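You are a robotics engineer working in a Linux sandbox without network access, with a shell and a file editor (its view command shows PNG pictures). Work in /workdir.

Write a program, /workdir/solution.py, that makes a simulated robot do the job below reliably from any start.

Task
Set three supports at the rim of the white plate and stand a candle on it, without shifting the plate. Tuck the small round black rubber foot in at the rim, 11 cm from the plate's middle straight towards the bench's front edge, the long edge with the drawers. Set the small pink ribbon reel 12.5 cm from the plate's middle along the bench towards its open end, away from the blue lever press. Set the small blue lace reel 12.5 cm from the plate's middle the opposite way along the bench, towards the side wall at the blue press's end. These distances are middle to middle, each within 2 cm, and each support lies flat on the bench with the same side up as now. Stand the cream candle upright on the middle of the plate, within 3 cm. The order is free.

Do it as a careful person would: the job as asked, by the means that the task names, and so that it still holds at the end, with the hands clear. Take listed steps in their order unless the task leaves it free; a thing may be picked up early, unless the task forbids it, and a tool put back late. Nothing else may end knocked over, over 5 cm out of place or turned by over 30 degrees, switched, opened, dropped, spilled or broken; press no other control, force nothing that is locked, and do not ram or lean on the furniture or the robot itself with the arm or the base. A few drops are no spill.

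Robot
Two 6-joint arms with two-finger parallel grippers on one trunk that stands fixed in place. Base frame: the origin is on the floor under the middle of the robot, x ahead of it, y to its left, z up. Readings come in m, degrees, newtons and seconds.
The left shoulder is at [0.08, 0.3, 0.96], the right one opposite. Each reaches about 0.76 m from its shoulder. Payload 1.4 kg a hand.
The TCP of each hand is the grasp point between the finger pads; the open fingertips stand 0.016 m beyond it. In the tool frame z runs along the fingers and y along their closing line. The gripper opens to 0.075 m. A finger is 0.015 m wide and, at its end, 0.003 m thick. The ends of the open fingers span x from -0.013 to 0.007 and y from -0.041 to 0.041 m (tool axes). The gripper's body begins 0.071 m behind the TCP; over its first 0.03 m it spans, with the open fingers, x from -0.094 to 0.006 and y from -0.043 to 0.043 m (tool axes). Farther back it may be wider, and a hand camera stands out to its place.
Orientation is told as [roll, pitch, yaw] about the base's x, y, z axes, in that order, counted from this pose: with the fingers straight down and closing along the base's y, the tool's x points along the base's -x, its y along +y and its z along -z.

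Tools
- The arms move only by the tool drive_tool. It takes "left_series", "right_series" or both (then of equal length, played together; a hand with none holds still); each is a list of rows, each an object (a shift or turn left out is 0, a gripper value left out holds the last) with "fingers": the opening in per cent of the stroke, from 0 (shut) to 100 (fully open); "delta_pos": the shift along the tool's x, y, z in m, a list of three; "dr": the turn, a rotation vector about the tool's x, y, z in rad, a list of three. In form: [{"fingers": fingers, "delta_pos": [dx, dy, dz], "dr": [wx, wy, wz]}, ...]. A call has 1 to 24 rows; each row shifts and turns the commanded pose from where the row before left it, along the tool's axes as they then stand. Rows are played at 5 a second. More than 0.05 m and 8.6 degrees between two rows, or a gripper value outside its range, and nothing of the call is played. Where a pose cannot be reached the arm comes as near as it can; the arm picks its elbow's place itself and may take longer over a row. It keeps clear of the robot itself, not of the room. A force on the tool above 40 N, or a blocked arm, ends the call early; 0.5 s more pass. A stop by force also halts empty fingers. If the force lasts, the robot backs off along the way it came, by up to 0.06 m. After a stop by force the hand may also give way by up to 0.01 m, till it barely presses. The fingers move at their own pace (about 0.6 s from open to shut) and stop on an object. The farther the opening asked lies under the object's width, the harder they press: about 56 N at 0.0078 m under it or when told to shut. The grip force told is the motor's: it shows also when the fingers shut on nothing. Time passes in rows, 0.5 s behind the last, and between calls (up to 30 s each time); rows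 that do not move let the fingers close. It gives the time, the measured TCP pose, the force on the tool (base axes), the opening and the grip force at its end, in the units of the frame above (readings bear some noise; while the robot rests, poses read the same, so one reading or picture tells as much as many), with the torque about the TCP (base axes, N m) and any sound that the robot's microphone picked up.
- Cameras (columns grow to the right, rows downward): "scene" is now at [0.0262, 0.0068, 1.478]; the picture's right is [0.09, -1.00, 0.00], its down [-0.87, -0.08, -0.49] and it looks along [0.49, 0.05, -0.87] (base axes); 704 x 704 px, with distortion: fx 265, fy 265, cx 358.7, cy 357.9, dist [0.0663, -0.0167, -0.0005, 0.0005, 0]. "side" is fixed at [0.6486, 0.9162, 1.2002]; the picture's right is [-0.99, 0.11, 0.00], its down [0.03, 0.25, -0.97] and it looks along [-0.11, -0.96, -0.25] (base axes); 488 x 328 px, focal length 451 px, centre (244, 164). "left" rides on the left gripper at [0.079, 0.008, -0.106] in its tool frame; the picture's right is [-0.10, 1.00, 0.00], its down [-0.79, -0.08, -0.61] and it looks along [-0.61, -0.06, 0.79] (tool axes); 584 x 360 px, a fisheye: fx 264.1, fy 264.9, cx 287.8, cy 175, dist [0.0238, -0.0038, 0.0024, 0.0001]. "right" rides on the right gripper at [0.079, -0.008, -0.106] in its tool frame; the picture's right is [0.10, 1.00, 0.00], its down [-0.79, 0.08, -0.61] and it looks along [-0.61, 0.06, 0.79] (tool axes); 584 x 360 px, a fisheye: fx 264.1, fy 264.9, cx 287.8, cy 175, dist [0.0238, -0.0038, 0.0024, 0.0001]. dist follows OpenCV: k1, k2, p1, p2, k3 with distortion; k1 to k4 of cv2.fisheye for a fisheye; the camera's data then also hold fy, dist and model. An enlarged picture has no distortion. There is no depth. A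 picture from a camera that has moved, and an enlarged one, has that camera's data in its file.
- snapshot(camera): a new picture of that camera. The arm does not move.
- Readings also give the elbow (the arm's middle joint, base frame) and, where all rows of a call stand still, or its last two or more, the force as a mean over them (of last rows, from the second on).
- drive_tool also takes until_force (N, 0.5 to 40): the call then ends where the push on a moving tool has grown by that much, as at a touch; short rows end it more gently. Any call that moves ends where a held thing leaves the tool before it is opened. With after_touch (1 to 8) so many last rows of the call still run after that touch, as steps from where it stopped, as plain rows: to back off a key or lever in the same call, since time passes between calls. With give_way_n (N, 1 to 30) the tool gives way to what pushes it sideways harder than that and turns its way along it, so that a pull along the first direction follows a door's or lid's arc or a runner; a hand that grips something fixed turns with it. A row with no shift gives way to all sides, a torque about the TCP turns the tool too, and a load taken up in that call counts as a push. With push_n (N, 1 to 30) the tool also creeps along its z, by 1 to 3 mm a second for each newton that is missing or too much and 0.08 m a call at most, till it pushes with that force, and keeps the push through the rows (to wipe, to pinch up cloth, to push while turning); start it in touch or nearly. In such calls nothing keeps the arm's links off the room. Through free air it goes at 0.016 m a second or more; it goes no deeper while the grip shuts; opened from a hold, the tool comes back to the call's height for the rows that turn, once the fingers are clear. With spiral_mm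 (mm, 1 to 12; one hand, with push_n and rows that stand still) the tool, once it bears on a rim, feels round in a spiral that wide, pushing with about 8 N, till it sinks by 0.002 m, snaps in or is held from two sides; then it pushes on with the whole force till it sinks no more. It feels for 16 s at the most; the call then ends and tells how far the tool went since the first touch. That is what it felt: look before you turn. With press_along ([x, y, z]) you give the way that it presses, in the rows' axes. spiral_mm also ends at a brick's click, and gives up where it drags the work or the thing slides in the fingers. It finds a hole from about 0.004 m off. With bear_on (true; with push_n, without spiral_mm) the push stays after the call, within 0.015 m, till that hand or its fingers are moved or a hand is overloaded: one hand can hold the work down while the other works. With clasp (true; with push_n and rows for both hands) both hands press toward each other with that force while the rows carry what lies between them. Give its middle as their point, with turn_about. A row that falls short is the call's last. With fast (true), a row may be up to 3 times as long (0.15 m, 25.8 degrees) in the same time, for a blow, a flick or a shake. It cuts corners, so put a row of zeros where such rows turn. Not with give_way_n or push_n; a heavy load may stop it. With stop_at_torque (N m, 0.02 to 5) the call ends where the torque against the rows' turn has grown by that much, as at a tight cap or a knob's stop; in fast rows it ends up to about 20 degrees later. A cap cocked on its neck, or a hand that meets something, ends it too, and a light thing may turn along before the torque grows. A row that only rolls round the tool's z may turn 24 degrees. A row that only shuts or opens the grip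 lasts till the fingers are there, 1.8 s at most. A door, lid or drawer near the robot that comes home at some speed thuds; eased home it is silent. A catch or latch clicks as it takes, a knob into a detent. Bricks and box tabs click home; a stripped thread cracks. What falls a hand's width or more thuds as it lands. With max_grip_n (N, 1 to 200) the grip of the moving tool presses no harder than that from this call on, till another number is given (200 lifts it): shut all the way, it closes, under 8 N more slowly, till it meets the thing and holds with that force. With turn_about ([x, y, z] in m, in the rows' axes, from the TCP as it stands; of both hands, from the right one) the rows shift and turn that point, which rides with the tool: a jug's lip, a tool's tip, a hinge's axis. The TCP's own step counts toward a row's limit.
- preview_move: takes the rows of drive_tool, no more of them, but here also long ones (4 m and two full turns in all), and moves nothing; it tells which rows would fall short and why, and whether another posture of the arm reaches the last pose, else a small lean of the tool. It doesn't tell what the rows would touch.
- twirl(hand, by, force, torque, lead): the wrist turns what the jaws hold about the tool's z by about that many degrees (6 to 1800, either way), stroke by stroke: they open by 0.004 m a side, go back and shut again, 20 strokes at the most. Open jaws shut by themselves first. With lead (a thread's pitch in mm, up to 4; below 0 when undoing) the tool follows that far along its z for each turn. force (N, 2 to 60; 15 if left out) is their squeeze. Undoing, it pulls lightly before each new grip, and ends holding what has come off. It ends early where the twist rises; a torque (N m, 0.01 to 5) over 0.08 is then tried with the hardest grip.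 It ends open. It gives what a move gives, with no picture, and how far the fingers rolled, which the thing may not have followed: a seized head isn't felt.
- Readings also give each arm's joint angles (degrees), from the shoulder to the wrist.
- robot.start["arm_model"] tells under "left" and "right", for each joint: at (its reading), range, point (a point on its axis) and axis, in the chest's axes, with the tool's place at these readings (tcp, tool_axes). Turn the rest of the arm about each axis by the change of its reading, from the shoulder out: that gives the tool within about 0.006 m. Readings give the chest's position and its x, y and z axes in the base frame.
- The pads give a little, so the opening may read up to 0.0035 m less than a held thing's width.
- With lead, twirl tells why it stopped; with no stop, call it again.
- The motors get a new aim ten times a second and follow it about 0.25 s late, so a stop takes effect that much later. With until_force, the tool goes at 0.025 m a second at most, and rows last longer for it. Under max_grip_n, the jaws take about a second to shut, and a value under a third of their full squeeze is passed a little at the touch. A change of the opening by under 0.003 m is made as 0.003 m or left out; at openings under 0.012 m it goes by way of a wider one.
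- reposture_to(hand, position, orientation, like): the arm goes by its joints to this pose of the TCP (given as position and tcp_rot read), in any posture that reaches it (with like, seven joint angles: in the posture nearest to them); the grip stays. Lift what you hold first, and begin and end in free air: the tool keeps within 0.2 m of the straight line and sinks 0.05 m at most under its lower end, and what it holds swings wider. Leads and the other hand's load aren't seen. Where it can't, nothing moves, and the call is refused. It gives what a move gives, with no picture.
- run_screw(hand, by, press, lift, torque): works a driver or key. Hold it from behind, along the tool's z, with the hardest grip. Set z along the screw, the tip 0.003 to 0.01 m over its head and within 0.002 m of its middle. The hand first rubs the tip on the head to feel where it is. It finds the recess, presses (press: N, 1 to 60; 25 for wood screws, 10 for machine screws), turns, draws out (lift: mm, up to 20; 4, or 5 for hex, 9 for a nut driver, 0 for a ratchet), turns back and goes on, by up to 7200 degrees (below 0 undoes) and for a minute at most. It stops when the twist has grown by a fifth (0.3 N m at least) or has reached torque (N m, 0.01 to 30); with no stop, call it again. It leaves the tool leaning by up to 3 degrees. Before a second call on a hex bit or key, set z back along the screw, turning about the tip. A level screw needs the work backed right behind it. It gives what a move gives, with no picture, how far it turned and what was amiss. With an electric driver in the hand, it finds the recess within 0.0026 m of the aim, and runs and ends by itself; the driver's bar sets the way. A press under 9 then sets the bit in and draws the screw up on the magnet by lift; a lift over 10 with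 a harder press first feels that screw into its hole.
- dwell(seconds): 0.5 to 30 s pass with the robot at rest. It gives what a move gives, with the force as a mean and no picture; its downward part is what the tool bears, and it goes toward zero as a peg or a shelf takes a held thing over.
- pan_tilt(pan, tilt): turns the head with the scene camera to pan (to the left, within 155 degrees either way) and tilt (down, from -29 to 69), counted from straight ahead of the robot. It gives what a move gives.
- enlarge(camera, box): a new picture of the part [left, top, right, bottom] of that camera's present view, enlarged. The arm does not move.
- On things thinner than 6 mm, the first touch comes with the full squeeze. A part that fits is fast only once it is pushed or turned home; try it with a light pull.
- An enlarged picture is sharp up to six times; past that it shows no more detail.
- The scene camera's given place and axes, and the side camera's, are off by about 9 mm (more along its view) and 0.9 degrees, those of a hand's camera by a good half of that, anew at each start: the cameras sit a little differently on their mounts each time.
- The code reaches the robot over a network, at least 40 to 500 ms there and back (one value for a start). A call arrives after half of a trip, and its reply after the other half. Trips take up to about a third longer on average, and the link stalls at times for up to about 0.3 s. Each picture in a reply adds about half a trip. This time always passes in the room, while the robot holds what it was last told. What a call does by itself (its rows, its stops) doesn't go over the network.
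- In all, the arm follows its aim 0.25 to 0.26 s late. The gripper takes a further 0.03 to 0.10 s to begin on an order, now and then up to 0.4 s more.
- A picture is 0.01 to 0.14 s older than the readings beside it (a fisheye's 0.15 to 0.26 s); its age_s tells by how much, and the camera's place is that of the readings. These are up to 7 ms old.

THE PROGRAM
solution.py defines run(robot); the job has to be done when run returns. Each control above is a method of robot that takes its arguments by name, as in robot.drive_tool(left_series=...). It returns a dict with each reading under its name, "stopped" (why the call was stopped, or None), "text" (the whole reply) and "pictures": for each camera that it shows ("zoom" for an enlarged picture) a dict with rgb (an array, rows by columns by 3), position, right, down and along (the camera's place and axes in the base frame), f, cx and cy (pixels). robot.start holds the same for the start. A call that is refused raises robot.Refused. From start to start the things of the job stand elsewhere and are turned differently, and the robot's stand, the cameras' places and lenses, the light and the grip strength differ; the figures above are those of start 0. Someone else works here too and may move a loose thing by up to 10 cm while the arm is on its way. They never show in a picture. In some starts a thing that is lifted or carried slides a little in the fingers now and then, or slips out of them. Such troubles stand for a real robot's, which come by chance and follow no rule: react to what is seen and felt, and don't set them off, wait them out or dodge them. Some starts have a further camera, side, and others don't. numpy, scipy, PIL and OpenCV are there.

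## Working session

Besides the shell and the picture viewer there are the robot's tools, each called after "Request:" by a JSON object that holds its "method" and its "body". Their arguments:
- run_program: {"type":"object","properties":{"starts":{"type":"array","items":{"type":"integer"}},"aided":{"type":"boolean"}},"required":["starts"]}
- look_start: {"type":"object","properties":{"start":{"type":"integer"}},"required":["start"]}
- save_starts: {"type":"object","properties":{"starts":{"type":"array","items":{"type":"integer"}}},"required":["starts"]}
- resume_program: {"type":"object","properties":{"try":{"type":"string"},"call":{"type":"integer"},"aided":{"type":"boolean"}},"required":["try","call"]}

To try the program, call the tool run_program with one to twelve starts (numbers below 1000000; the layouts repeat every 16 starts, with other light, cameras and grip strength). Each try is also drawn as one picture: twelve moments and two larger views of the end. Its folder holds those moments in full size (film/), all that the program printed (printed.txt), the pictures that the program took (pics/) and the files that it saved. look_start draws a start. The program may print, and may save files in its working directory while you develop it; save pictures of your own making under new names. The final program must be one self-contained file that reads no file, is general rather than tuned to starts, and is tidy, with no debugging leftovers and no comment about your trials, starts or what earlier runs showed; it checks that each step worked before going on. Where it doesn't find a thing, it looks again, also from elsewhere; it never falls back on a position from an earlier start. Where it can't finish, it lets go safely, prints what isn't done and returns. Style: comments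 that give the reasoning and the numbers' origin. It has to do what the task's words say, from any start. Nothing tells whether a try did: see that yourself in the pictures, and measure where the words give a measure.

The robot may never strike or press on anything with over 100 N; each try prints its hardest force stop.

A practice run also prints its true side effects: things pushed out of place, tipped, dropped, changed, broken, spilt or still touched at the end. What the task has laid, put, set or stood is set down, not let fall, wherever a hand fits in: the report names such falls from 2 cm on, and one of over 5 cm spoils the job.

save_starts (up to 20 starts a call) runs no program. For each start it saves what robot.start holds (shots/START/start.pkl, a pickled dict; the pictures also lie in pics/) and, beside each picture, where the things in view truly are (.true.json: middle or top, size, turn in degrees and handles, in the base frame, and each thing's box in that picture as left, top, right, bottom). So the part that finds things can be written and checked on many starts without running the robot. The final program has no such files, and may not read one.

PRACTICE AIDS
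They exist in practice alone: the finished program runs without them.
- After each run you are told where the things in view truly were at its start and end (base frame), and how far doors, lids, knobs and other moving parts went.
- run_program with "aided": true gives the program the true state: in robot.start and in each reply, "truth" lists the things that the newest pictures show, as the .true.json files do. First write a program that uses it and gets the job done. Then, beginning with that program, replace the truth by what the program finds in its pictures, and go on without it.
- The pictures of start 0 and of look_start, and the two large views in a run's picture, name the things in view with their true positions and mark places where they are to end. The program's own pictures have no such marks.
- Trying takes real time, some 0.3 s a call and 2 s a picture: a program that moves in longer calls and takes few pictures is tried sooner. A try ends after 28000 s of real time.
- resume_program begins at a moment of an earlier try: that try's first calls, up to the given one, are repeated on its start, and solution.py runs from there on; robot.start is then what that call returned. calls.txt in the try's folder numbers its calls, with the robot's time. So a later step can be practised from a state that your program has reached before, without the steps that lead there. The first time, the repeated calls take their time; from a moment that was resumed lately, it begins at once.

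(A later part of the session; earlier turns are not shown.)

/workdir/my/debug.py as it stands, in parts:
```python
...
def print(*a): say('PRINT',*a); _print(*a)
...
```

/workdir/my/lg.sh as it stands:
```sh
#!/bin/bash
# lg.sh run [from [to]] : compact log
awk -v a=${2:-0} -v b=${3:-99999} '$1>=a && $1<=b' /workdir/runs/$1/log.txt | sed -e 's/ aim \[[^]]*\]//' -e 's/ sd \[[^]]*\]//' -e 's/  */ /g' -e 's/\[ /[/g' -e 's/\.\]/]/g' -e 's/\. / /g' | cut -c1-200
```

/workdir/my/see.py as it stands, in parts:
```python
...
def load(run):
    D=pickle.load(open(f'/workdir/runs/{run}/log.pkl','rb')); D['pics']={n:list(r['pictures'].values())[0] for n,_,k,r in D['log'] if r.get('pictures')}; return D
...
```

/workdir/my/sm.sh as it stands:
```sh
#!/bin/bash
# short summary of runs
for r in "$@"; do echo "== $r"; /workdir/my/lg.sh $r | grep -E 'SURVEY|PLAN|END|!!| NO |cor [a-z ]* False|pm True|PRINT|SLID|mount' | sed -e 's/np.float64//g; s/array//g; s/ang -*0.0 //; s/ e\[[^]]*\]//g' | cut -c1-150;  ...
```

Request:
{"method": "run_program", "body": {"starts": [16,17,18,19,20,21,22,23,24,25,26,27], "aided": true}}

```text
start 16: the program ran to its end; ended at 427 s after 304 calls; force stops 0; side effects: none; picture: runs/013_start16/film.png
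truly, at the start (base frame, m): rubber foot middle [0.575, -0.382, 0.864], turned 122.0 degrees; bench front edge top [0.505, -0.282, 0.86], turned -90.0 degrees; ribbon reel middle [0.468, 0.344, 0.87], turned 111.0 degrees; bench top top [0.905, -0.282, 0.86], turned -90.0 degrees; lace reel middle [0.479, -0.097, 0.87], turned 155.0 degrees; candle middle [0.564, 0.415, 0.91], turned 48.0 degrees; plate middle [0.651, 0.044, 0.872], turned -90.0 degrees; battery tester middle [0.503, -0.499, 0.902], turned -90.0 degrees; battery tester contact arm middle [0.518, -0.464, 0.956], turned to 95.0 degrees (shut 0.0, open 95.0); laundry soap bar middle [0.46, -0.359, 0.877], turned -90.0 degrees; left bench drawer middle [0.572, 0.224, 0.721], slid to 0.0 (shut 0.0, open 0.328); checked tea towel middle [0.522, -0.802, 0.861], its own corners [[0.399, -0.676, 0.861], [0.395, -0.915, 0.861], [0.636, -0.922, 0.861], [0.641, -0.683, 0.861]], 100% lying open; rolled socks middle [0.686, -0.57, 0.883]; middle bench drawer middle [0.572, -0.282, 0.722], slid to 0.0 (shut 0.0, open 0.328); rechargeable battery middle [0.708, -0.44, 0.871], turned -174.0 degrees; right bench drawer middle [0.572, -0.789, 0.721], slid to 0.0 (shut 0.0, open 0.328)
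truly, at the end (base frame, m): rubber foot middle [0.529, 0.047, 0.864], turned 169.0 degrees; bench front edge top [0.505, -0.282, 0.86], turned -90.0 degrees; ribbon reel middle [0.646, 0.178, 0.87], turned 51.0 degrees; bench top top [0.905, -0.282, 0.86], turned -90.0 degrees; lace reel middle [0.649, -0.088, 0.87], turned 172.0 degrees; candle middle [0.65, 0.043, 0.915], turned 17.0 degrees; plate middle [0.651, 0.044, 0.872], turned -90.0 degrees; battery tester test button middle [0.488, -0.519, 0.877], slid to -0.0 (shut 0.0, open 0.002); battery tester contact arm middle [0.518, -0.464, 0.956], turned to 95.0 degrees (shut 0.0, open 95.0); battery tester middle [0.503, -0.499, 0.902], turned -90.0 degrees; laundry soap bar middle [0.46, -0.359, 0.877], turned -90.0 degrees; checked tea towel middle [0.522, -0.802, 0.861], its own corners [[0.399, -0.676, 0.861], [0.395, -0.915, 0.861], [0.636, -0.922, 0.861], [0.641, -0.683, 0.861]], 100% lying open; rolled socks middle [0.686, -0.57, 0.883]
truly, parts that move: battery tester contact arm turns from 0 (shut) to 95 (open) degrees: 95 at the start, 95 to 95 on the way, 95 at the end; left bench drawer slides from 0 (shut) to 328 (open) mm: 0 at the start, 0 to 0 on the way, 0 at the end; middle bench drawer slides from 0 (shut) to 328 (open) mm: 0 at the start, 0 to 0 on the way, 0 at the end; right bench drawer slides from 0 (shut) to 328 (open) mm: 0 at the start, 0 to 0 on the way, 0 at the end; curtain rings drawer slides from 0 (shut) to 117 (open) mm: 0 at the start, 0 to 0 on the way, 0 at the end; thimbles drawer slides from 0 (shut) to 117 (open) mm: 0 at the start, 0 to 0 on the way, 0 at the end; battery tester test button slides from 0 (shut) to 2 (open) mm: -0 at the start, -0 to -0 on the way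, -0 at the end; kitchen scale tare button slides from 0 (shut) to 2 (open) mm: -0 at the start, -0 to -0 on the way, -0 at the end
Setback: stopped in row 6 (left hand): the held thing left the tool; the commanded pose is now the measured one.

start 17: the program ran to its end; ended at 273 s after 252 calls; force stops 0; side effects: none; picture: runs/013_start17/film.png
truly, at the start (base frame, m): rubber foot middle [0.547, -0.262, 0.864], turned 175.0 degrees; bench front edge top [0.455, -0.332, 0.86], turned -90.0 degrees; ribbon reel middle [0.515, 0.384, 0.87], turned 44.0 degrees; bench top top [0.855, -0.332, 0.86], turned -90.0 degrees; lace reel middle [0.514, -0.215, 0.87], turned 44.0 degrees; candle middle [0.539, 0.259, 0.91], turned 32.0 degrees; plate middle [0.618, -0.012, 0.872], turned -90.0 degrees; laundry soap bar middle [0.41, -0.391, 0.877], turned -90.0 degrees; middle bench drawer middle [0.522, -0.332, 0.722], slid to 0.0 (shut 0.0, open 0.328); battery tester contact arm middle [0.468, -0.496, 0.956], turned to 95.0 degrees (shut 0.0, open 95.0); left bench drawer middle [0.522, 0.174, 0.721], slid to 0.0 (shut 0.0, open 0.328); battery tester middle [0.453, -0.531, 0.902], turned -90.0 degrees; battery tester test button middle [0.438, -0.551, 0.877], slid to -0.0 (shut 0.0, open 0.002); rechargeable battery middle [0.663, -0.406, 0.871], turned 17.0 degrees; rechargeable battery middle [0.676, -0.448, 0.871], turned -76.0 degrees; rechargeable battery middle [0.702, -0.396, 0.871], turned 62.0 degrees
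truly, at the end (base frame, m): rubber foot middle [0.496, -0.013, 0.864], turned 171.0 degrees; bench front edge top [0.455, -0.332, 0.86], turned -90.0 degrees; ribbon reel middle [0.615, 0.117, 0.87], turned -41.0 degrees; bench top top [0.855, -0.332, 0.86], turned -90.0 degrees; lace reel middle [0.621, -0.146, 0.87], turned 105.0 degrees; candle middle [0.617, -0.01, 0.915], turned 7.0 degrees; plate middle [0.618, -0.012, 0.872], turned -90.0 degrees; battery tester contact arm middle [0.468, -0.496, 0.956], turned to 95.0 degrees (shut 0.0, open 95.0); battery tester test button middle [0.438, -0.551, 0.877], slid to -0.0 (shut 0.0, open 0.002); battery tester middle [0.453, -0.531, 0.902], turned -90.0 degrees; laundry soap bar middle [0.41, -0.391, 0.877], turned -90.0 degrees; checked tea towel middle [0.472, -0.852, 0.861], its own corners [[0.349, -0.726, 0.861], [0.345, -0.965, 0.861], [0.586, -0.972, 0.861], [0.591, -0.733, 0.861]], 100% lying open; rolled socks middle [0.636, -0.62, 0.883]; rechargeable battery middle [0.658, -0.49, 0.871], turned -174.0 degrees
truly, parts that move: middle bench drawer slides from 0 (shut) to 328 (open) mm: 0 at the start, 0 to 0 on the way, 0 at the end; battery tester contact arm turns from 0 (shut) to 95 (open) degrees: 95 at the start, 95 to 95 on the way, 95 at the end; left bench drawer slides from 0 (shut) to 328 (open) mm: 0 at the start, 0 to 0 on the way, 0 at the end; battery tester test button slides from 0 (shut) to 2 (open) mm: -0 at the start, -0 to -0 on the way, -0 at the end; clothes peg jaw turns from 0 (shut) to 17 (open) degrees: -0 at the start, -0 to -0 on the way, -0 at the end; kitchen scale tare button slides from 0 (shut) to 2 (open) mm: -0 at the start, -0 to -0 on the way, -0 at the end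; clothes peg jaw turns from 0 (shut) to 17 (open) degrees: -0 at the start, -0 to -0 on the way, -0 at the end; clothes peg jaw turns from 0 (shut) to 17 (open) degrees: -0 at the start, -0 to -0 on the way, -0 at the end

start 18: the program ran to its end; ended at 293 s after 273 calls; force stops 0; side effects: none; picture: runs/013_start18/film.png
truly, at the start (base frame, m): rubber foot middle [0.547, -0.365, 0.864], turned 90.0 degrees; bench front edge top [0.505, -0.332, 0.86], turned -90.0 degrees; ribbon reel middle [0.442, 0.273, 0.87], turned 168.0 degrees; bench top top [0.905, -0.332, 0.86], turned -90.0 degrees; lace reel middle [0.407, -0.152, 0.87], turned 50.0 degrees; candle middle [0.493, 0.368, 0.91], turned -170.0 degrees; plate middle [0.665, -0.051, 0.872], turned -90.0 degrees; battery tester test button middle [0.488, -0.555, 0.877], slid to -0.0 (shut 0.0, open 0.002); battery tester middle [0.503, -0.535, 0.902], turned -90.0 degrees; laundry soap bar middle [0.46, -0.395, 0.877], turned -90.0 degrees; battery tester contact arm middle [0.518, -0.5, 0.956], turned to 95.0 degrees (shut 0.0, open 95.0); left bench drawer middle [0.572, 0.174, 0.721], slid to 0.0 (shut 0.0, open 0.328); middle bench drawer middle [0.572, -0.332, 0.722], slid to 0.0 (shut 0.0, open 0.328); rolled socks middle [0.686, -0.62, 0.883]; checked tea towel middle [0.522, -0.852, 0.861], its own corners [[0.399, -0.726, 0.861], [0.395, -0.965, 0.861], [0.636, -0.972, 0.861], [0.641, -0.733, 0.861]], 100% lying open; rechargeable battery middle [0.708, -0.49, 0.871], turned -174.0 degrees
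truly, at the end (base frame, m): rubber foot middle [0.543, -0.049, 0.864], turned 102.0 degrees; bench front edge top [0.505, -0.332, 0.86], turned -90.0 degrees; ribbon reel middle [0.667, 0.081, 0.87], turned 127.0 degrees; bench top top [0.905, -0.332, 0.86], turned -90.0 degrees; lace reel middle [0.664, -0.186, 0.87], turned 87.0 degrees; candle middle [0.664, -0.053, 0.915], turned -171.0 degrees; plate middle [0.665, -0.051, 0.872], turned -90.0 degrees; battery tester contact arm middle [0.518, -0.5, 0.956], turned to 95.0 degrees (shut 0.0, open 95.0); battery tester test button middle [0.488, -0.555, 0.877], slid to -0.0 (shut 0.0, open 0.002); battery tester middle [0.503, -0.535, 0.902], turned -90.0 degrees; laundry soap bar middle [0.46, -0.395, 0.877], turned -90.0 degrees; checked tea towel middle [0.522, -0.852, 0.861], its own corners [[0.399, -0.726, 0.861], [0.395, -0.965, 0.861], [0.636, -0.972, 0.861], [0.641, -0.733, 0.861]], 100% lying open; rolled socks middle [0.686, -0.62, 0.883]
truly, parts that move: battery tester test button slides from 0 (shut) to 2 (open) mm: -0 at the start, -0 to -0 on the way, -0 at the end; battery tester contact arm turns from 0 (shut) to 95 (open) degrees: 95 at the start, 95 to 95 on the way, 95 at the end; left bench drawer slides from 0 (shut) to 328 (open) mm: 0 at the start, 0 to 0 on the way, 0 at the end; middle bench drawer slides from 0 (shut) to 328 (open) mm: 0 at the start, 0 to 0 on the way, 0 at the end; kitchen scale tare button slides from 0 (shut) to 2 (open) mm: -0 at the start, -0 to -0 on the way, -0 at the end; wind-up lantern power switch slides from 0 (shut) to 12 (open) mm: -0 at the start, -0 to -0 on the way, -0 at the end; clothes peg jaw turns from 0 (shut) to 17 (open) degrees: -0 at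 the start, -0 to -0 on the way, -0 at the end
Setback: the lace reel is not where it was.

start 19: the program ran to its end; ended at 310 s after 304 calls; force stops 0; side effects: none; picture: runs/013_start19/film.png
truly, at the start (base frame, m): rubber foot middle [0.564, -0.333, 0.864], turned 141.0 degrees; bench front edge top [0.505, -0.182, 0.86], turned -90.0 degrees; ribbon reel middle [0.412, 0.37, 0.87], turned -99.0 degrees; bench top top [0.905, -0.182, 0.86], turned -90.0 degrees; lace reel middle [0.495, -0.118, 0.87], turned 23.0 degrees; candle middle [0.484, 0.456, 0.91], turned 158.0 degrees; plate middle [0.677, 0.104, 0.872], turned -90.0 degrees; battery tester middle [0.503, -0.495, 0.902], turned -90.0 degrees; laundry soap bar middle [0.46, -0.355, 0.877], turned -90.0 degrees; battery tester contact arm middle [0.518, -0.46, 0.956], turned to 95.0 degrees (shut 0.0, open 95.0); left bench drawer middle [0.572, 0.324, 0.721], slid to 0.0 (shut 0.0, open 0.328); checked tea towel middle [0.522, -0.702, 0.861], its own corners [[0.399, -0.576, 0.861], [0.395, -0.815, 0.861], [0.636, -0.822, 0.861], [0.641, -0.583, 0.861]], 100% lying open; rolled socks middle [0.686, -0.47, 0.883]; right bench drawer middle [0.572, -0.689, 0.721], slid to 0.0 (shut 0.0, open 0.328); press stud middle [0.69, -0.608, 0.866], turned -90.0 degrees; press stud middle [0.697, -0.64, 0.866], turned -90.0 degrees
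truly, at the end (base frame, m): rubber foot middle [0.557, 0.102, 0.864], turned -142.0 degrees; bench front edge top [0.505, -0.182, 0.86], turned -90.0 degrees; ribbon reel middle [0.676, 0.237, 0.87], turned -114.0 degrees; bench top top [0.905, -0.182, 0.86], turned -90.0 degrees; lace reel middle [0.677, -0.026, 0.87], turned 41.0 degrees; candle middle [0.681, 0.106, 0.915], turned 138.0 degrees; plate middle [0.677, 0.104, 0.872], turned -90.0 degrees; battery tester test button middle [0.488, -0.515, 0.877], slid to -0.0 (shut 0.0, open 0.002); battery tester contact arm middle [0.518, -0.46, 0.956], turned to 95.0 degrees (shut 0.0, open 95.0); battery tester middle [0.503, -0.495, 0.902], turned -90.0 degrees; laundry soap bar middle [0.46, -0.355, 0.877], turned -90.0 degrees; checked tea towel middle [0.522, -0.702, 0.861], its own corners [[0.399, -0.576, 0.861], [0.395, -0.815, 0.861], [0.636, -0.822, 0.861], [0.641, -0.583, 0.861]], 100% lying open; curtain rings drawer middle [0.07, -0.884, 1.019], slid to 0.0 (shut 0.0, open 0.117); thimbles drawer middle [0.07, -0.884, 1.103], slid to 0.0 (shut 0.0, open 0.117); grey thread drawer middle [0.07, -0.884, 1.187], slid to 0.0 (shut 0.0, open 0.117); toggles drawer middle [-0.03, -0.884, 1.019], slid to 0.0 (shut 0.0, open 0.117)
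truly, parts that move: battery tester contact arm turns from 0 (shut) to 95 (open) degrees: 95 at the start, 95 to 95 on the way, 95 at the end; left bench drawer slides from 0 (shut) to 328 (open) mm: 0 at the start, 0 to 0 on the way, 0 at the end; right bench drawer slides from 0 (shut) to 328 (open) mm: 0 at the start, 0 to 0 on the way, 0 at the end; curtain rings drawer slides from 0 (shut) to 117 (open) mm: 0 at the start, 0 to 0 on the way, 0 at the end; thimbles drawer slides from 0 (shut) to 117 (open) mm: 0 at the start, 0 to 0 on the way, 0 at the end; grey thread drawer slides from 0 (shut) to 117 (open) mm: 0 at the start, 0 to 0 on the way, 0 at the end; toggles drawer slides from 0 (shut) to 117 (open) mm: 0 at the start, 0 to 0 on the way, 0 at the end; white buttons drawer slides from 0 (shut) to 117 (open) mm: 0 at the start, 0 to 0 on the way, 0 at the end

start 20: the program ran to its end; ended at 271 s after 252 calls; force stops 0; side effects: none; picture: runs/013_start20/film.png
truly, at the start (base frame, m): rubber foot middle [0.481, -0.308, 0.864], turned 112.0 degrees; bench front edge top [0.405, -0.282, 0.86], turned -90.0 degrees; ribbon reel middle [0.524, 0.35, 0.87], turned 141.0 degrees; bench top top [0.805, -0.282, 0.86], turned -90.0 degrees; lace reel middle [0.337, -0.239, 0.87], turned -97.0 degrees; candle middle [0.512, 0.277, 0.91], turned -40.0 degrees; plate middle [0.549, -0.087, 0.872], turned -90.0 degrees; battery tester test button middle [0.388, -0.543, 0.877], slid to -0.0 (shut 0.0, open 0.002); battery tester middle [0.403, -0.523, 0.902], turned -90.0 degrees; battery tester contact arm middle [0.418, -0.488, 0.956], turned to 95.0 degrees (shut 0.0, open 95.0); laundry soap bar middle [0.36, -0.383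, 0.877], turned -90.0 degrees; left bench drawer middle [0.472, 0.224, 0.721], slid to 0.0 (shut 0.0, open 0.328); rolled socks middle [0.586, -0.57, 0.883]; checked tea towel middle [0.422, -0.802, 0.861], its own corners [[0.299, -0.676, 0.861], [0.295, -0.915, 0.861], [0.536, -0.922, 0.861], [0.541, -0.683, 0.861]], 100% lying open; rechargeable battery middle [0.608, -0.44, 0.871], turned -174.0 degrees; right bench drawer middle [0.472, -0.789, 0.721], slid to 0.0 (shut 0.0, open 0.328)
truly, at the end (base frame, m): rubber foot middle [0.43, -0.087, 0.864], turned 128.0 degrees; bench front edge top [0.405, -0.282, 0.86], turned -90.0 degrees; ribbon reel middle [0.545, 0.038, 0.87], turned 73.0 degrees; bench top top [0.805, -0.282, 0.86], turned -90.0 degrees; lace reel middle [0.549, -0.216, 0.87], turned 6.0 degrees; candle middle [0.549, -0.09, 0.915], turned -77.0 degrees; plate middle [0.549, -0.087, 0.872], turned -90.0 degrees; battery tester contact arm middle [0.418, -0.488, 0.956], turned to 95.0 degrees (shut 0.0, open 95.0); battery tester test button middle [0.388, -0.543, 0.877], slid to -0.0 (shut 0.0, open 0.002); battery tester middle [0.403, -0.523, 0.902], turned -90.0 degrees; laundry soap bar middle [0.36, -0.383, 0.877], turned -90.0 degrees; checked tea towel middle [0.422, -0.802, 0.861], its own corners [[0.299, -0.676, 0.861], [0.295, -0.915, 0.861], [0.536, -0.922, 0.861], [0.541, -0.683, 0.861]], 100% lying open; rolled socks middle [0.586, -0.57, 0.883]; press stud middle [0.59, -0.708, 0.866], turned -90.0 degrees; rechargeable battery middle [0.608, -0.44, 0.871], turned -174.0 degrees; press stud middle [0.597, -0.74, 0.866], turned -90.0 degrees
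truly, parts that move: battery tester test button slides from 0 (shut) to 2 (open) mm: -0 at the start, -0 to -0 on the way, -0 at the end; battery tester contact arm turns from 0 (shut) to 95 (open) degrees: 95 at the start, 95 to 95 on the way, 95 at the end; left bench drawer slides from 0 (shut) to 328 (open) mm: 0 at the start, 0 to 0 on the way, 0 at the end; right bench drawer slides from 0 (shut) to 328 (open) mm: 0 at the start, 0 to 0 on the way, 0 at the end; middle bench drawer slides from 0 (shut) to 328 (open) mm: 0 at the start, 0 to 0 on the way, 0 at the end; kitchen scale tare button slides from 0 (shut) to 2 (open) mm: -0 at the start, -0 to -0 on the way, -0 at the end; clothes peg jaw turns from 0 (shut) to 17 (open) degrees: -0 at the start, -0 to -0 on the way, -0 at the end; wind-up lantern power switch slides from 0 (shut) to 12 (open) mm: -0 at the start, -0 to -0 on the way, -0 at the end

start 21: the program ran to its end; ended at 302 s after 261 calls; force stops 0; side effects: none; picture: runs/013_start21/film.png
truly, at the start (base frame, m): rubber foot middle [0.496, -0.344, 0.864], turned 171.0 degrees; bench front edge top [0.405, -0.382, 0.86], turned -90.0 degrees; ribbon reel middle [0.423, 0.363, 0.87], turned 116.0 degrees; bench top top [0.805, -0.382, 0.86], turned -90.0 degrees; lace reel middle [0.442, -0.255, 0.87], turned 144.0 degrees; candle middle [0.448, 0.219, 0.91], turned -68.0 degrees; plate middle [0.548, -0.012, 0.872], turned -90.0 degrees; laundry soap bar middle [0.36, -0.43, 0.877], turned -90.0 degrees; battery tester contact arm middle [0.418, -0.535, 0.956], turned to 95.0 degrees (shut 0.0, open 95.0); battery tester middle [0.403, -0.57, 0.902], turned -90.0 degrees; middle bench drawer middle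 [0.472, -0.382, 0.722], slid to 0.0 (shut 0.0, open 0.328); left bench drawer middle [0.472, 0.124, 0.721], slid to 0.0 (shut 0.0, open 0.328); rechargeable battery middle [0.613, -0.456, 0.871], turned 17.0 degrees; rechargeable battery middle [0.608, -0.54, 0.871], turned -174.0 degrees; rechargeable battery middle [0.626, -0.498, 0.871], turned -76.0 degrees; battery tray middle [0.64, -0.5, 0.87], turned -90.0 degrees
truly, at the end (base frame, m): rubber foot middle [0.426, -0.012, 0.864], turned 177.0 degrees; bench front edge top [0.405, -0.382, 0.86], turned -90.0 degrees; ribbon reel middle [0.546, 0.114, 0.87], turned 25.0 degrees; bench top top [0.805, -0.382, 0.86], turned -90.0 degrees; lace reel middle [0.549, -0.145, 0.87], turned -119.0 degrees; candle middle [0.545, -0.013, 0.915], turned -100.0 degrees; plate middle [0.548, -0.012, 0.872], turned -90.0 degrees; battery tester contact arm middle [0.418, -0.535, 0.956], turned to 95.0 degrees (shut 0.0, open 95.0); battery tester test button middle [0.388, -0.59, 0.877], slid to -0.0 (shut 0.0, open 0.002); battery tester middle [0.403, -0.57, 0.902], turned -90.0 degrees; laundry soap bar middle [0.36, -0.43, 0.877], turned -90.0 degrees; rolled socks middle [0.586, -0.67, 0.883]; rechargeable battery middle [0.608, -0.54, 0.871], turned -174.0 degrees; rechargeable battery middle [0.613, -0.456, 0.871], turned 17.0 degrees; rechargeable battery middle [0.626, -0.498, 0.871], turned -76.0 degrees; checked tea towel middle [0.422, -0.902, 0.861], its own corners [[0.299, -0.776, 0.861], [0.295, -1.015, 0.861], [0.536, -1.022, 0.861], [0.541, -0.783, 0.861]], 100% lying open
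truly, parts that move: battery tester contact arm turns from 0 (shut) to 95 (open) degrees: 95 at the start, 95 to 95 on the way, 95 at the end; middle bench drawer slides from 0 (shut) to 328 (open) mm: 0 at the start, 0 to 0 on the way, 0 at the end; left bench drawer slides from 0 (shut) to 328 (open) mm: 0 at the start, 0 to 0 on the way, 0 at the end; battery tester test button slides from 0 (shut) to 2 (open) mm: -0 at the start, -0 to -0 on the way, -0 at the end; wind-up lantern power switch slides from 0 (shut) to 12 (open) mm: -0 at the start, -0 to -0 on the way, -0 at the end; kitchen scale tare button slides from 0 (shut) to 2 (open) mm: -0 at the start, -0 to -0 on the way, -0 at the end
Setback: the lace reel is not where it was.

start 22: the program ran to its end; ended at 305 s after 260 calls; force stops 0; side effects: none; picture: runs/013_start22/film.png
truly, at the start (base frame, m): rubber foot middle [0.524, -0.375, 0.864], turned 156.0 degrees; bench front edge top [0.455, -0.432, 0.86], turned -90.0 degrees; ribbon reel middle [0.427, 0.227, 0.87], turned 46.0 degrees; bench top top [0.855, -0.432, 0.86], turned -90.0 degrees; lace reel middle [0.438, -0.333, 0.87], turned 122.0 degrees; candle middle [0.506, 0.34, 0.91], turned -120.0 degrees; plate middle [0.615, -0.054, 0.872], turned -90.0 degrees; laundry soap bar middle [0.41, -0.52, 0.877], turned -90.0 degrees; battery tester contact arm middle [0.468, -0.625, 0.956], turned to 95.0 degrees (shut 0.0, open 95.0); battery tester middle [0.453, -0.66, 0.902], turned -90.0 degrees; middle bench drawer middle [0.522, -0.432, 0.722], slid to 0.0 (shut 0.0, open 0.328); rechargeable battery middle [0.658, -0.59, 0.871], turned -174.0 degrees; rechargeable battery middle [0.663,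 -0.506, 0.871], turned 17.0 degrees; left bench drawer middle [0.522, 0.074, 0.721], slid to 0.0 (shut 0.0, open 0.328); rechargeable battery middle [0.676, -0.548, 0.871], turned -76.0 degrees; rolled socks middle [0.636, -0.72, 0.883]
truly, at the end (base frame, m): rubber foot middle [0.488, -0.054, 0.864], turned 165.0 degrees; bench front edge top [0.455, -0.432, 0.86], turned -90.0 degrees; ribbon reel middle [0.614, 0.076, 0.87], turned 21.0 degrees; bench top top [0.855, -0.432, 0.86], turned -90.0 degrees; lace reel middle [0.613, -0.19, 0.87], turned -141.0 degrees; candle middle [0.62, -0.053, 0.915], turned -169.0 degrees; plate middle [0.615, -0.054, 0.872], turned -90.0 degrees; battery tester contact arm middle [0.468, -0.625, 0.956], turned to 95.0 degrees (shut 0.0, open 95.0); laundry soap bar middle [0.41, -0.52, 0.877], turned -90.0 degrees; battery tester test button middle [0.438, -0.68, 0.877], slid to -0.0 (shut 0.0, open 0.002); battery tester middle [0.453, -0.66, 0.902], turned -90.0 degrees; rechargeable battery middle [0.658, -0.59, 0.871], turned -174.0 degrees; rolled socks middle [0.636, -0.72, 0.883]; rechargeable battery middle [0.663, -0.506, 0.871], turned 17.0 degrees; middle bench drawer middle [0.522, -0.432, 0.722], slid to 0.0 (shut 0.0, open 0.328); rechargeable battery middle [0.676, -0.548, 0.871], turned -76.0 degrees
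truly, parts that move: battery tester contact arm turns from 0 (shut) to 95 (open) degrees: 95 at the start, 95 to 95 on the way, 95 at the end; middle bench drawer slides from 0 (shut) to 328 (open) mm: 0 at the start, 0 to 0 on the way, 0 at the end; left bench drawer slides from 0 (shut) to 328 (open) mm: 0 at the start, 0 to 0 on the way, 0 at the end; battery tester test button slides from 0 (shut) to 2 (open) mm: -0 at the start, -0 to -0 on the way, -0 at the end; kitchen scale tare button slides from 0 (shut) to 2 (open) mm: -0 at the start, -0 to -0 on the way, -0 at the end; clothes peg jaw turns from 0 (shut) to 17 (open) degrees: -0 at the start, -0 to -0 on the way, -0 at the end; wind-up lantern power switch slides from 0 (shut) to 12 (open) mm: -0 at the start, -0 to -0 on the way, -0 at the end; battery charger power switch slides from 0 (shut) to 12 (open) mm: 0 at the start, 0 to 0 on the way, 0 at the end

start 23: the simulator could not run this start; take another

start 24: the program ran to its end; ended at 328 s after 265 calls; force stops 0; side effects: none; picture: runs/013_start24/film.png
truly, at the start (base frame, m): rubber foot middle [0.585, -0.31, 0.864], turned 158.0 degrees; bench front edge top [0.505, -0.332, 0.86], turned -90.0 degrees; ribbon reel middle [0.576, 0.267, 0.87], turned 92.0 degrees; bench top top [0.905, -0.332, 0.86], turned -90.0 degrees; lace reel middle [0.439, -0.334, 0.87], turned -166.0 degrees; candle middle [0.566, 0.345, 0.91], turned -59.0 degrees; plate middle [0.664, -0.04, 0.872], turned -90.0 degrees; laundry soap bar middle [0.46, -0.432, 0.877], turned -90.0 degrees; middle bench drawer middle [0.572, -0.332, 0.722], slid to 0.0 (shut 0.0, open 0.328); battery tester contact arm middle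 [0.518, -0.537, 0.956], turned to 95.0 degrees (shut 0.0, open 95.0); left bench drawer middle [0.572, 0.174, 0.721], slid to 0.0 (shut 0.0, open 0.328); battery tester middle [0.503, -0.572, 0.902], turned -90.0 degrees; battery tester test button middle [0.488, -0.592, 0.877], slid to -0.0 (shut 0.0, open 0.002); rechargeable battery middle [0.713, -0.406, 0.871], turned 17.0 degrees; rechargeable battery middle [0.726, -0.448, 0.871], turned -76.0 degrees; rechargeable battery middle [0.708, -0.49, 0.871], turned -174.0 degrees
truly, at the end (base frame, m): rubber foot middle [0.546, -0.042, 0.864], turned 156.0 degrees; bench front edge top [0.505, -0.332, 0.86], turned -90.0 degrees; ribbon reel middle [0.66, 0.097, 0.87], turned 77.0 degrees; bench top top [0.905, -0.332, 0.86], turned -90.0 degrees; lace reel middle [0.663, -0.178, 0.87], turned -87.0 degrees; candle middle [0.652, -0.039, 0.915], turned -95.0 degrees; plate middle [0.664, -0.04, 0.872], turned -90.0 degrees; battery tester contact arm middle [0.518, -0.537, 0.956], turned to 95.0 degrees (shut 0.0, open 95.0); battery tester test button middle [0.488, -0.592, 0.877], slid to -0.0 (shut 0.0, open 0.002); battery tester middle [0.503, -0.572, 0.902], turned -90.0 degrees; laundry soap bar middle [0.46, -0.432, 0.877], turned -90.0 degrees; checked tea towel middle [0.522, -0.852, 0.861], its own corners [[0.399, -0.726, 0.861], [0.395, -0.965, 0.861], [0.636, -0.972, 0.861], [0.641, -0.733, 0.861]], 100% lying open; rolled socks middle [0.686, -0.62, 0.883]
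truly, parts that move: middle bench drawer slides from 0 (shut) to 328 (open) mm: 0 at the start, 0 to 0 on the way, 0 at the end; battery tester contact arm turns from 0 (shut) to 95 (open) degrees: 95 at the start, 95 to 95 on the way, 95 at the end; left bench drawer slides from 0 (shut) to 328 (open) mm: 0 at the start, 0 to 0 on the way, 0 at the end; battery tester test button slides from 0 (shut) to 2 (open) mm: -0 at the start, -0 to -0 on the way, -0 at the end; kitchen scale tare button slides from 0 (shut) to 2 (open) mm: -0 at the start, -0 to -0 on the way, -0 at the end; clothes peg jaw turns from 0 (shut) to 17 (open) degrees: -0 at the start, -0 to -0 on the way, -0 at the end; wind-up lantern power switch slides from 0 (shut) to 12 (open) mm: -0 at the start, -0 to -0 on the way, -0 at the end

start 25: the program ran to its end; ended at 278 s after 274 calls; force stops 0; side effects: none; picture: runs/013_start25/film.png
truly, at the start (base frame, m): rubber foot middle [0.529, -0.304, 0.864], turned -80.0 degrees; bench front edge top [0.455, -0.332, 0.86], turned -90.0 degrees; ribbon reel middle [0.39, 0.169, 0.87], turned 45.0 degrees; bench top top [0.855, -0.332, 0.86], turned -90.0 degrees; lace reel middle [0.448, -0.191, 0.87], turned -50.0 degrees; candle middle [0.53, 0.314, 0.91], turned 69.0 degrees; plate middle [0.598, -0.098, 0.872], turned -90.0 degrees; battery tester middle [0.453, -0.571, 0.902], turned -90.0 degrees; laundry soap bar middle [0.41, -0.431, 0.877], turned -90.0 degrees; battery tester contact arm middle [0.468, -0.536, 0.956], turned to 95.0 degrees (shut 0.0, open 95.0); left bench drawer middle [0.522, 0.174, 0.721], slid to 0.0 (shut 0.0, open 0.328); checked tea towel middle [0.472, -0.852, 0.861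], its own corners [[0.349, -0.726, 0.861], [0.345, -0.965, 0.861], [0.586, -0.972, 0.861], [0.591, -0.733, 0.861]], 100% lying open; rolled socks middle [0.636, -0.62, 0.883]; middle bench drawer middle [0.522, -0.332, 0.722], slid to 0.0 (shut 0.0, open 0.328); rechargeable battery middle [0.658, -0.49, 0.871], turned -174.0 degrees; right bench drawer middle [0.522, -0.839, 0.721], slid to 0.0 (shut 0.0, open 0.328)
truly, at the end (base frame, m): rubber foot middle [0.475, -0.099, 0.864], turned -77.0 degrees; bench front edge top [0.455, -0.332, 0.86], turned -90.0 degrees; ribbon reel middle [0.595, 0.028, 0.87], turned 31.0 degrees; bench top top [0.855, -0.332, 0.86], turned -90.0 degrees; lace reel middle [0.597, -0.229, 0.87], turned 5.0 degrees; candle middle [0.596, -0.102, 0.915], turned 46.0 degrees; plate middle [0.598, -0.098, 0.872], turned -90.0 degrees; battery tester contact arm middle [0.468, -0.536, 0.956], turned to 95.0 degrees (shut 0.0, open 95.0); battery tester test button middle [0.438, -0.591, 0.877], slid to -0.0 (shut 0.0, open 0.002); battery tester middle [0.453, -0.571, 0.902], turned -90.0 degrees; laundry soap bar middle [0.41, -0.431, 0.877], turned -90.0 degrees; checked tea towel middle [0.472, -0.852, 0.861], its own corners [[0.349, -0.726, 0.861], [0.345, -0.965, 0.861], [0.586, -0.972, 0.861], [0.591, -0.733, 0.861]], 100% lying open; rolled socks middle [0.636, -0.62, 0.883]; rechargeable battery middle [0.658, -0.49, 0.871], turned -174.0 degrees
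truly, parts that move: battery tester contact arm turns from 0 (shut) to 95 (open) degrees: 95 at the start, 95 to 95 on the way, 95 at the end; left bench drawer slides from 0 (shut) to 328 (open) mm: 0 at the start, 0 to 0 on the way, 0 at the end; middle bench drawer slides from 0 (shut) to 328 (open) mm: 0 at the start, 0 to 0 on the way, 0 at the end; right bench drawer slides from 0 (shut) to 328 (open) mm: 0 at the start, 0 to 0 on the way, 0 at the end; battery tester test button slides from 0 (shut) to 2 (open) mm: -0 at the start, -0 to -0 on the way, -0 at the end; kitchen scale tare button slides from 0 (shut) to 2 (open) mm: -0 at the start, -0 to -0 on the way, -0 at the end; wind-up lantern power switch slides from 0 (shut) to 12 (open) mm: -0 at the start, -0 to -0 on the way, -0 at the end; clothes peg jaw turns from 0 (shut) to 17 (open) degrees: -0 at the start, -0 to -0 on the way, -0 at the end
Setback: the lace reel is not where it was.

start 26: the program ran to its end; ended at 320 s after 249 calls; force stops 0; side effects: none; picture: runs/013_start26/film.png
truly, at the start (base frame, m): rubber foot middle [0.549, -0.303, 0.864], turned -29.0 degrees; bench front edge top [0.505, -0.332, 0.86], turned -90.0 degrees; ribbon reel middle [0.481, 0.309, 0.87], turned -122.0 degrees; bench top top [0.905, -0.332, 0.86], turned -90.0 degrees; lace reel middle [0.606, -0.205, 0.87], turned 31.0 degrees; candle middle [0.62, 0.386, 0.91], turned 131.0 degrees; plate middle [0.648, 0.075, 0.872], turned -90.0 degrees; battery tester middle [0.503, -0.491, 0.902], turned -90.0 degrees; battery tester contact arm middle [0.518, -0.456, 0.956], turned to 95.0 degrees (shut 0.0, open 95.0); laundry soap bar middle [0.46, -0.351, 0.877],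 turned -90.0 degrees; left bench drawer middle [0.572, 0.174, 0.721], slid to 0.0 (shut 0.0, open 0.328); middle bench drawer middle [0.572, -0.332, 0.722], slid to 0.0 (shut 0.0, open 0.328); rolled socks middle [0.686, -0.62, 0.883]; rechargeable battery middle [0.708, -0.49, 0.871], turned -174.0 degrees; rechargeable battery middle [0.713, -0.406, 0.871], turned 17.0 degrees; rechargeable battery middle [0.726, -0.448, 0.871], turned -76.0 degrees
truly, at the end (base frame, m): rubber foot middle [0.53, 0.072, 0.864], turned 12.0 degrees; bench front edge top [0.505, -0.332, 0.86], turned -90.0 degrees; ribbon reel middle [0.646, 0.206, 0.87], turned 175.0 degrees; bench top top [0.905, -0.332, 0.86], turned -90.0 degrees; lace reel middle [0.65, -0.063, 0.87], turned 60.0 degrees; candle middle [0.648, 0.072, 0.915], turned 105.0 degrees; plate middle [0.648, 0.075, 0.872], turned -90.0 degrees; battery tester test button middle [0.488, -0.511, 0.877], slid to -0.0 (shut 0.0, open 0.002); battery tester contact arm middle [0.518, -0.456, 0.956], turned to 95.0 degrees (shut 0.0, open 95.0); battery tester middle [0.503, -0.491, 0.902], turned -90.0 degrees; laundry soap bar middle [0.46, -0.351, 0.877], turned -90.0 degrees; checked tea towel middle [0.522, -0.852, 0.861], its own corners [[0.399, -0.726, 0.861], [0.395, -0.965, 0.861], [0.636, -0.972, 0.861], [0.641, -0.733, 0.861]], 100% lying open; rolled socks middle [0.686, -0.62, 0.883]
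truly, parts that move: battery tester contact arm turns from 0 (shut) to 95 (open) degrees: 95 at the start, 95 to 95 on the way, 95 at the end; left bench drawer slides from 0 (shut) to 328 (open) mm: 0 at the start, 0 to 0 on the way, 0 at the end; middle bench drawer slides from 0 (shut) to 328 (open) mm: 0 at the start, 0 to 0 on the way, 0 at the end; battery tester test button slides from 0 (shut) to 2 (open) mm: -0 at the start, -0 to -0 on the way, -0 at the end; kitchen scale tare button slides from 0 (shut) to 2 (open) mm: -0 at the start, -0 to -0 on the way, -0 at the end; wind-up lantern power switch slides from 0 (shut) to 12 (open) mm: -0 at the start, -0 to -0 on the way, -0 at the end; clothes peg jaw turns from 0 (shut) to 17 (open) degrees: -0 at the start, -0 to -0 on the way, -0 at the end

start 27: the program ran to its end; ended at 268 s after 246 calls; force stops 0; side effects: none; picture: runs/013_start27/film.png
truly, at the start (base frame, m): rubber foot middle [0.491, -0.292, 0.864], turned -21.0 degrees; bench front edge top [0.405, -0.332, 0.86], turned -90.0 degrees; ribbon reel middle [0.401, 0.239, 0.87], turned -124.0 degrees; bench top top [0.805, -0.332, 0.86], turned -90.0 degrees; lace reel middle [0.528, -0.141, 0.87], turned 109.0 degrees; candle middle [0.448, 0.394, 0.91], turned -171.0 degrees; plate middle [0.575, 0.036, 0.872], turned -90.0 degrees; laundry soap bar middle [0.358, -0.355, 0.877], turned -94.0 degrees; battery tester middle [0.403, -0.496, 0.902], turned -89.0 degrees; battery tester contact arm middle [0.416, -0.461, 0.956], turned to 93.2 degrees (shut 0.0, open 95.0); left bench drawer middle [0.472, 0.174, 0.721], slid to 0.0 (shut 0.0, open 0.328); middle bench drawer middle [0.472, -0.332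, 0.722], slid to 0.0 (shut 0.0, open 0.328); rechargeable battery middle [0.608, -0.49, 0.871], turned -174.0 degrees; rechargeable battery middle [0.613, -0.406, 0.871], turned 17.0 degrees; rechargeable battery middle [0.626, -0.448, 0.871], turned -76.0 degrees; rolled socks middle [0.586, -0.62, 0.883]
truly, at the end (base frame, m): rubber foot middle [0.453, 0.034, 0.864], turned -15.0 degrees; bench front edge top [0.405, -0.332, 0.86], turned -90.0 degrees; ribbon reel middle [0.575, 0.161, 0.87], turned -160.0 degrees; bench top top [0.805, -0.332, 0.86], turned -90.0 degrees; lace reel middle [0.575, -0.091, 0.87], turned 168.0 degrees; candle middle [0.576, 0.038, 0.915], turned 150.0 degrees; plate middle [0.575, 0.036, 0.872], turned -90.0 degrees; battery tester contact arm middle [0.416, -0.461, 0.956], turned to 93.2 degrees (shut 0.0, open 95.0); battery tester test button middle [0.389, -0.517, 0.877], slid to -0.0 (shut 0.0, open 0.002); battery tester middle [0.403, -0.496, 0.902], turned -89.0 degrees; laundry soap bar middle [0.358, -0.355, 0.877], turned -94.0 degrees; rolled socks middle [0.586, -0.62, 0.883]; checked tea towel middle [0.422, -0.852, 0.861], its own corners [[0.299, -0.726, 0.861], [0.295, -0.965, 0.861], [0.536, -0.972, 0.861], [0.541, -0.733, 0.861]], 100% lying open; rechargeable battery middle [0.608, -0.49, 0.871], turned -174.0 degrees; rechargeable battery middle [0.626, -0.448, 0.871], turned -76.0 degrees; rechargeable battery middle [0.613, -0.406, 0.871], turned 17.0 degrees
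truly, parts that move: battery tester contact arm turns from 0 (shut) to 95 (open) degrees: 93.2 at the start, 93.2 to 93.2 on the way, 93.2 at the end; left bench drawer slides from 0 (shut) to 328 (open) mm: 0 at the start, 0 to 0 on the way, 0 at the end; middle bench drawer slides from 0 (shut) to 328 (open) mm: 0 at the start, 0 to 0 on the way, 0 at the end; battery tester test button slides from 0 (shut) to 2 (open) mm: -0 at the start, -0 to -0 on the way, -0 at the end; kitchen scale tare button slides from 0 (shut) to 2 (open) mm: -0 at the start, -0 to -0 on the way, -0 at the end; wind-up lantern power switch slides from 0 (shut) to 12 (open) mm: -0 at the start, -0 to -0 on the way, -0 at the end; clothes peg jaw turns from 0 (shut) to 17 (open) degrees: -0 at the start, -0 to -0 on the way, -0 at the end
```

```bash
cd /workdir && cat > my/fin.py <<'E'
# true final errors (aided logs), with the last survey's view
import sys,pickle,re,numpy as np
for run in sys.argv[1:]:
    try: D=pickle.load(open(f'/workdir/runs/{run}/log.pkl','rb'))
    except Exception: continue
    T={}
    for n,fn,k,r in D['log']:
        for t in r.get('truth',[]):
            if 'centre' in t: T[t['name']]=np.array(t['centre'])
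    txt=open(f'/workdir/runs/{run}/log.txt').read(); P0=[t for t in D['start']['truth'] if t['name']=='plate'][0]['centre']
    o=[]
    for n,g in(('candle',(0,0)),('ribbon reel',(0,.125)),('lace reel',(0,-.125)),('rubber foot',(-.11,0))):
        d=((T[n]-T['plate'])[:2]-g)*1000; o.append('%s %3.0f,%3.0f=%2.0f'%(n[:4],*d,np.hypot(*d)))
    print(run[4:].ljust(8),' | '.join(o),'plate %.1f'%(np.linalg.norm((T['plate']-P0)[:2])*1000),'aims',[re.sub(r'\s+',',',a.strip()) for a in re.findall(r'ROUTE.*?end \[([^]]*)\]',txt)][-1:],'picks',txt.count('DOWN'))
E
python3 my/fin.py $(ls runs | grep ^013); for s in 16 18 19 21 22 25; do my/sm.sh 013_start$s | grep -vE 'mount|END' | awk '/SURVEY/{l=$0; next} {print} END{print l}' | cut -c1-140; done
```

```text
start16  cand  -1, -1= 1 | ribb  -5,  9=10 | lace  -2, -7= 7 | rubb -12,  3=12 plate 0.0 aims ['-12.5,-0.1,0.'] picks 4
start17  cand  -1,  2= 2 | ribb  -3,  4= 5 | lace   3, -9= 9 | rubb -12, -1=12 plate 0.0 aims ['-10.,-0.1,0.'] picks 4
start18  cand  -1, -2= 2 | ribb   2,  7= 7 | lace  -1,-10=10 | rubb -12,  2=12 plate 0.0 aims ['-12.5,0.,0.'] picks 4
start19  cand   4,  2= 4 | ribb  -1,  8= 8 | lace   0, -5= 5 | rubb -10, -2=10 plate 0.0 aims ['-10.,-0.3,0.'] picks 5
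start20  cand   0, -3= 3 | ribb  -4,  0= 4 | lace   0, -4= 4 | rubb  -9,  0= 9 plate 0.0 aims ['-10.,0.,0.'] picks 4
start21  cand  -3, -1= 3 | ribb  -2,  1= 2 | lace   1, -8= 8 | rubb -12,  0=12 plate 0.0 aims ['-12.5,0.1,0.'] picks 4
start22  cand   5,  1= 5 | ribb  -1,  5= 5 | lace  -2,-11=11 | rubb -17,  0=17 plate 0.0 aims ['-12.5,-0.1,0.'] picks 4
start24  cand -12,  1=12 | ribb  -4, 12=13 | lace  -1,-13=13 | rubb  -8, -2= 8 plate 0.0 aims ['-10.,0.2,0.'] picks 4
start25  cand  -2, -4= 4 | ribb  -3,  1= 3 | lace  -1, -6= 6 | rubb -13, -1=13 plate 0.0 aims ['-10.,0.,0.'] picks 4
start26  cand   0, -3= 3 | ribb  -2,  6= 6 | lace   2,-13=13 | rubb  -8, -3= 9 plate 0.0 aims ['-10.,0.2,0.'] picks 4
start27  cand   1,  2= 2 | ribb   0,  0= 0 | lace   0, -2= 2 | rubb -12, -2=12 plate 0.0 aims ['-10.,0.,0.'] picks 4
== 013_start16
 63.3 PLAN candle 0.2 left ('pick 0.0', ([13., 53]), 0.075) ('end 0.0', (-24.0)) 0.1s
 95.6 #63 insp seen 0.67 agree 1.00 d [1.5 -2.4 1.1] [1.6 -7.5 -2.2] SLID
 104.5 #71 insp seen 0.68 agree 1.00 d [-1.1 1.8 -1 ] [0.3 5.9 -0.4] SLID
 115.6 !! 80 drive_tool stopped in row 6 (left hand): the held thing left the tool; the commanded pose is now the measured one []
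 115.6 PRINT Setback: stopped in row 6 (left hand): the held thing left the tool; the commanded pose is now the measured one.
 128.1 PLAN candle 0.2 left ('pick 0.0', ([-7., 53]), 0.075) ('end 0.0', (-24.0)) 0.1s
 200.8 PLAN ribbon reel 7.4 left ('pick 0.1', ([14., 44]), 0.059) ('end 7.1', (-52.0)) 0.2s
 270.0 PLAN lace reel 9.4 right ('pick 0.3', ([26., 47]), 0.059) ('end 8.7', (44.0)) 0.4s
 341.5 PLAN rubber foot 9.3 right ('pick 0.7', ([-41., 41]), 0.049) ('end 8.5', (5.0)) 0.2s
 424.5 #304 SURVEY [642 44] ang 0.5 cand [-0 -1] ribb [-3 10] lace [-0 -7] rubb [-10 3]
== 013_start18
 50.2 PLAN candle 2.0 left ('pick 0.5', ([-22., 68]), 0.075) ('end 0.1', (-30.0)) 0.1s
 112.2 PLAN ribbon reel 10.6 left ('pick 0.7', ([21., 47]), 0.059) ('end 9.5', (-36.0)) 0.2s
 164.2 PLAN lace reel 9.2 right ('pick 0.9', ([57., 47]), 0.059) ('end 8.0', (52.0)) 0.2s
 176.8 #163 see lace reel NO score -1.00
 176.8 PRINT Setback: the lace reel is not where it was.
 188.2 PLAN lace reel 8.6 right ('pick 0.3', ([20., 47]), 0.059) ('end 7.9', (52.0)) 0.2s
 237.6 PLAN rubber foot 10.4 right ('pick 0.5', ([-15., 35]), 0.049) ('end 9.9', (-4.0)) 0.3s
 292.7 #273 SURVEY [649 -46] cand [0 -2] ribb [4 8] lace [1 -11] rubb [-10 1]
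== 013_start19
 46.2 PLAN candle 0.5 left ('pick 0.2', ([2., 53]), 0.075) ('end 0.2', (-18.0)) 0.2s
 100.9 PLAN ribbon reel 10.1 left ('pick 1.0', ([-23., 47]), 0.059) ('end 8.7', (-39.0)) 0.2s
 149.0 PLAN lace reel 17.0 right ('pick 3.5', ([20., 50]), 0.059) ('end 13.0', (22.0)) 0.3s
 199.4 PLAN rubber foot 14.5 right ('pick 1.7', ([-53., 47]), 0.049) ('end 12.4', (14.0)) 0.2s
 261.6 PLAN rubber foot 7.6 left ('pick 0.6', ([-6., 41]), 0.049) ('end 6.9', (2.0)) 0.4s
 309.6 #304 SURVEY [688 94] ang 1.5 cand [4 1] ribb [-0 9] lace [2 -5] rubb [-9 -0]
== 013_start21
 49.8 PLAN candle 0.1 left ('pick 0.1', ([-3., 41]), 0.075) ('end 0.0', (-33.0)) 0.4s
 103.1 PLAN ribbon reel 3.1 left ('pick 0.1', ([19., 35]), 0.059) ('end 3.0', (-77.0)) 0.4s
 159.4 PLAN lace reel 3.0 right ('pick 0.1', ([7., 38]), 0.059) ('end 2.9', (75.0)) 0.5s
 173.7 #150 see lace reel NO score -1.00
 173.7 PRINT Setback: the lace reel is not where it was.
 183.8 PLAN lace reel 4.0 right ('pick 1.0', ([-30., 38]), 0.059) ('end 3.0', (74.0)) 0.5s
 242.3 PLAN rubber foot 7.5 right ('pick 0.0', ([-6., 41]), 0.049) ('end 7.4', (-1.0)) 0.3s
 301.4 #261 SURVEY [532 -14] ang -0.5 cand [-2 -2] ribb [1 2] lace [2 -8] rubb [-10 -1]
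== 013_start22
 52.8 PLAN candle 0.7 left ('pick 0.2', ([21., 59]), 0.075) ('end 0.0', (-33.0)) 0.1s
 118.5 PLAN ribbon reel 6.0 left ('pick 0.8', ([-36., 47]), 0.059) ('end 4.9', (-63.0)) 0.3s
 175.0 PLAN lace reel 5.4 right ('pick 0.4', ([-30., 44]), 0.059) ('end 4.7', (68.0)) 0.2s
 239.2 PLAN rubber foot 7.9 right ('pick 0.0', ([-10., 41]), 0.049) ('end 7.8', (-2.0)) 0.4s
 303.8 #260 SURVEY [599 -55] ang 0.5 cand [6 0] ribb [1 5] lace [1 -12] rubb [-15 -0]
== 013_start25
 45.7 PLAN candle 0.6 left ('pick 0.1', ([-15., 59]), 0.075) ('end 0.0', (-38.0)) 0.1s
 100.6 PLAN ribbon reel 4.6 left ('pick 1.1', ([-63., 47]), 0.059) ('end 3.1', (-76.0)) 0.3s
 152.0 PLAN lace reel 5.8 right ('pick 0.0', ([15., 44]), 0.059) ('end 5.6', (63.0)) 0.3s
 164.6 #160 see lace reel NO score -1.00
 164.6 PRINT Setback: the lace reel is not where it was.
 173.9 PLAN lace reel 6.0 right ('pick 0.0', ([8., 44]), 0.059) ('end 5.8', (62.0)) 0.3s
 222.6 PLAN rubber foot 7.2 right ('pick 0.0', ([-2., 41]), 0.049) ('end 7.1', (1.0)) 0.4s
 276.9 #274 SURVEY [592 -108] cand [-1 -4] ribb [-2 2] lace [2 -7] rubb [-11 -1]
```

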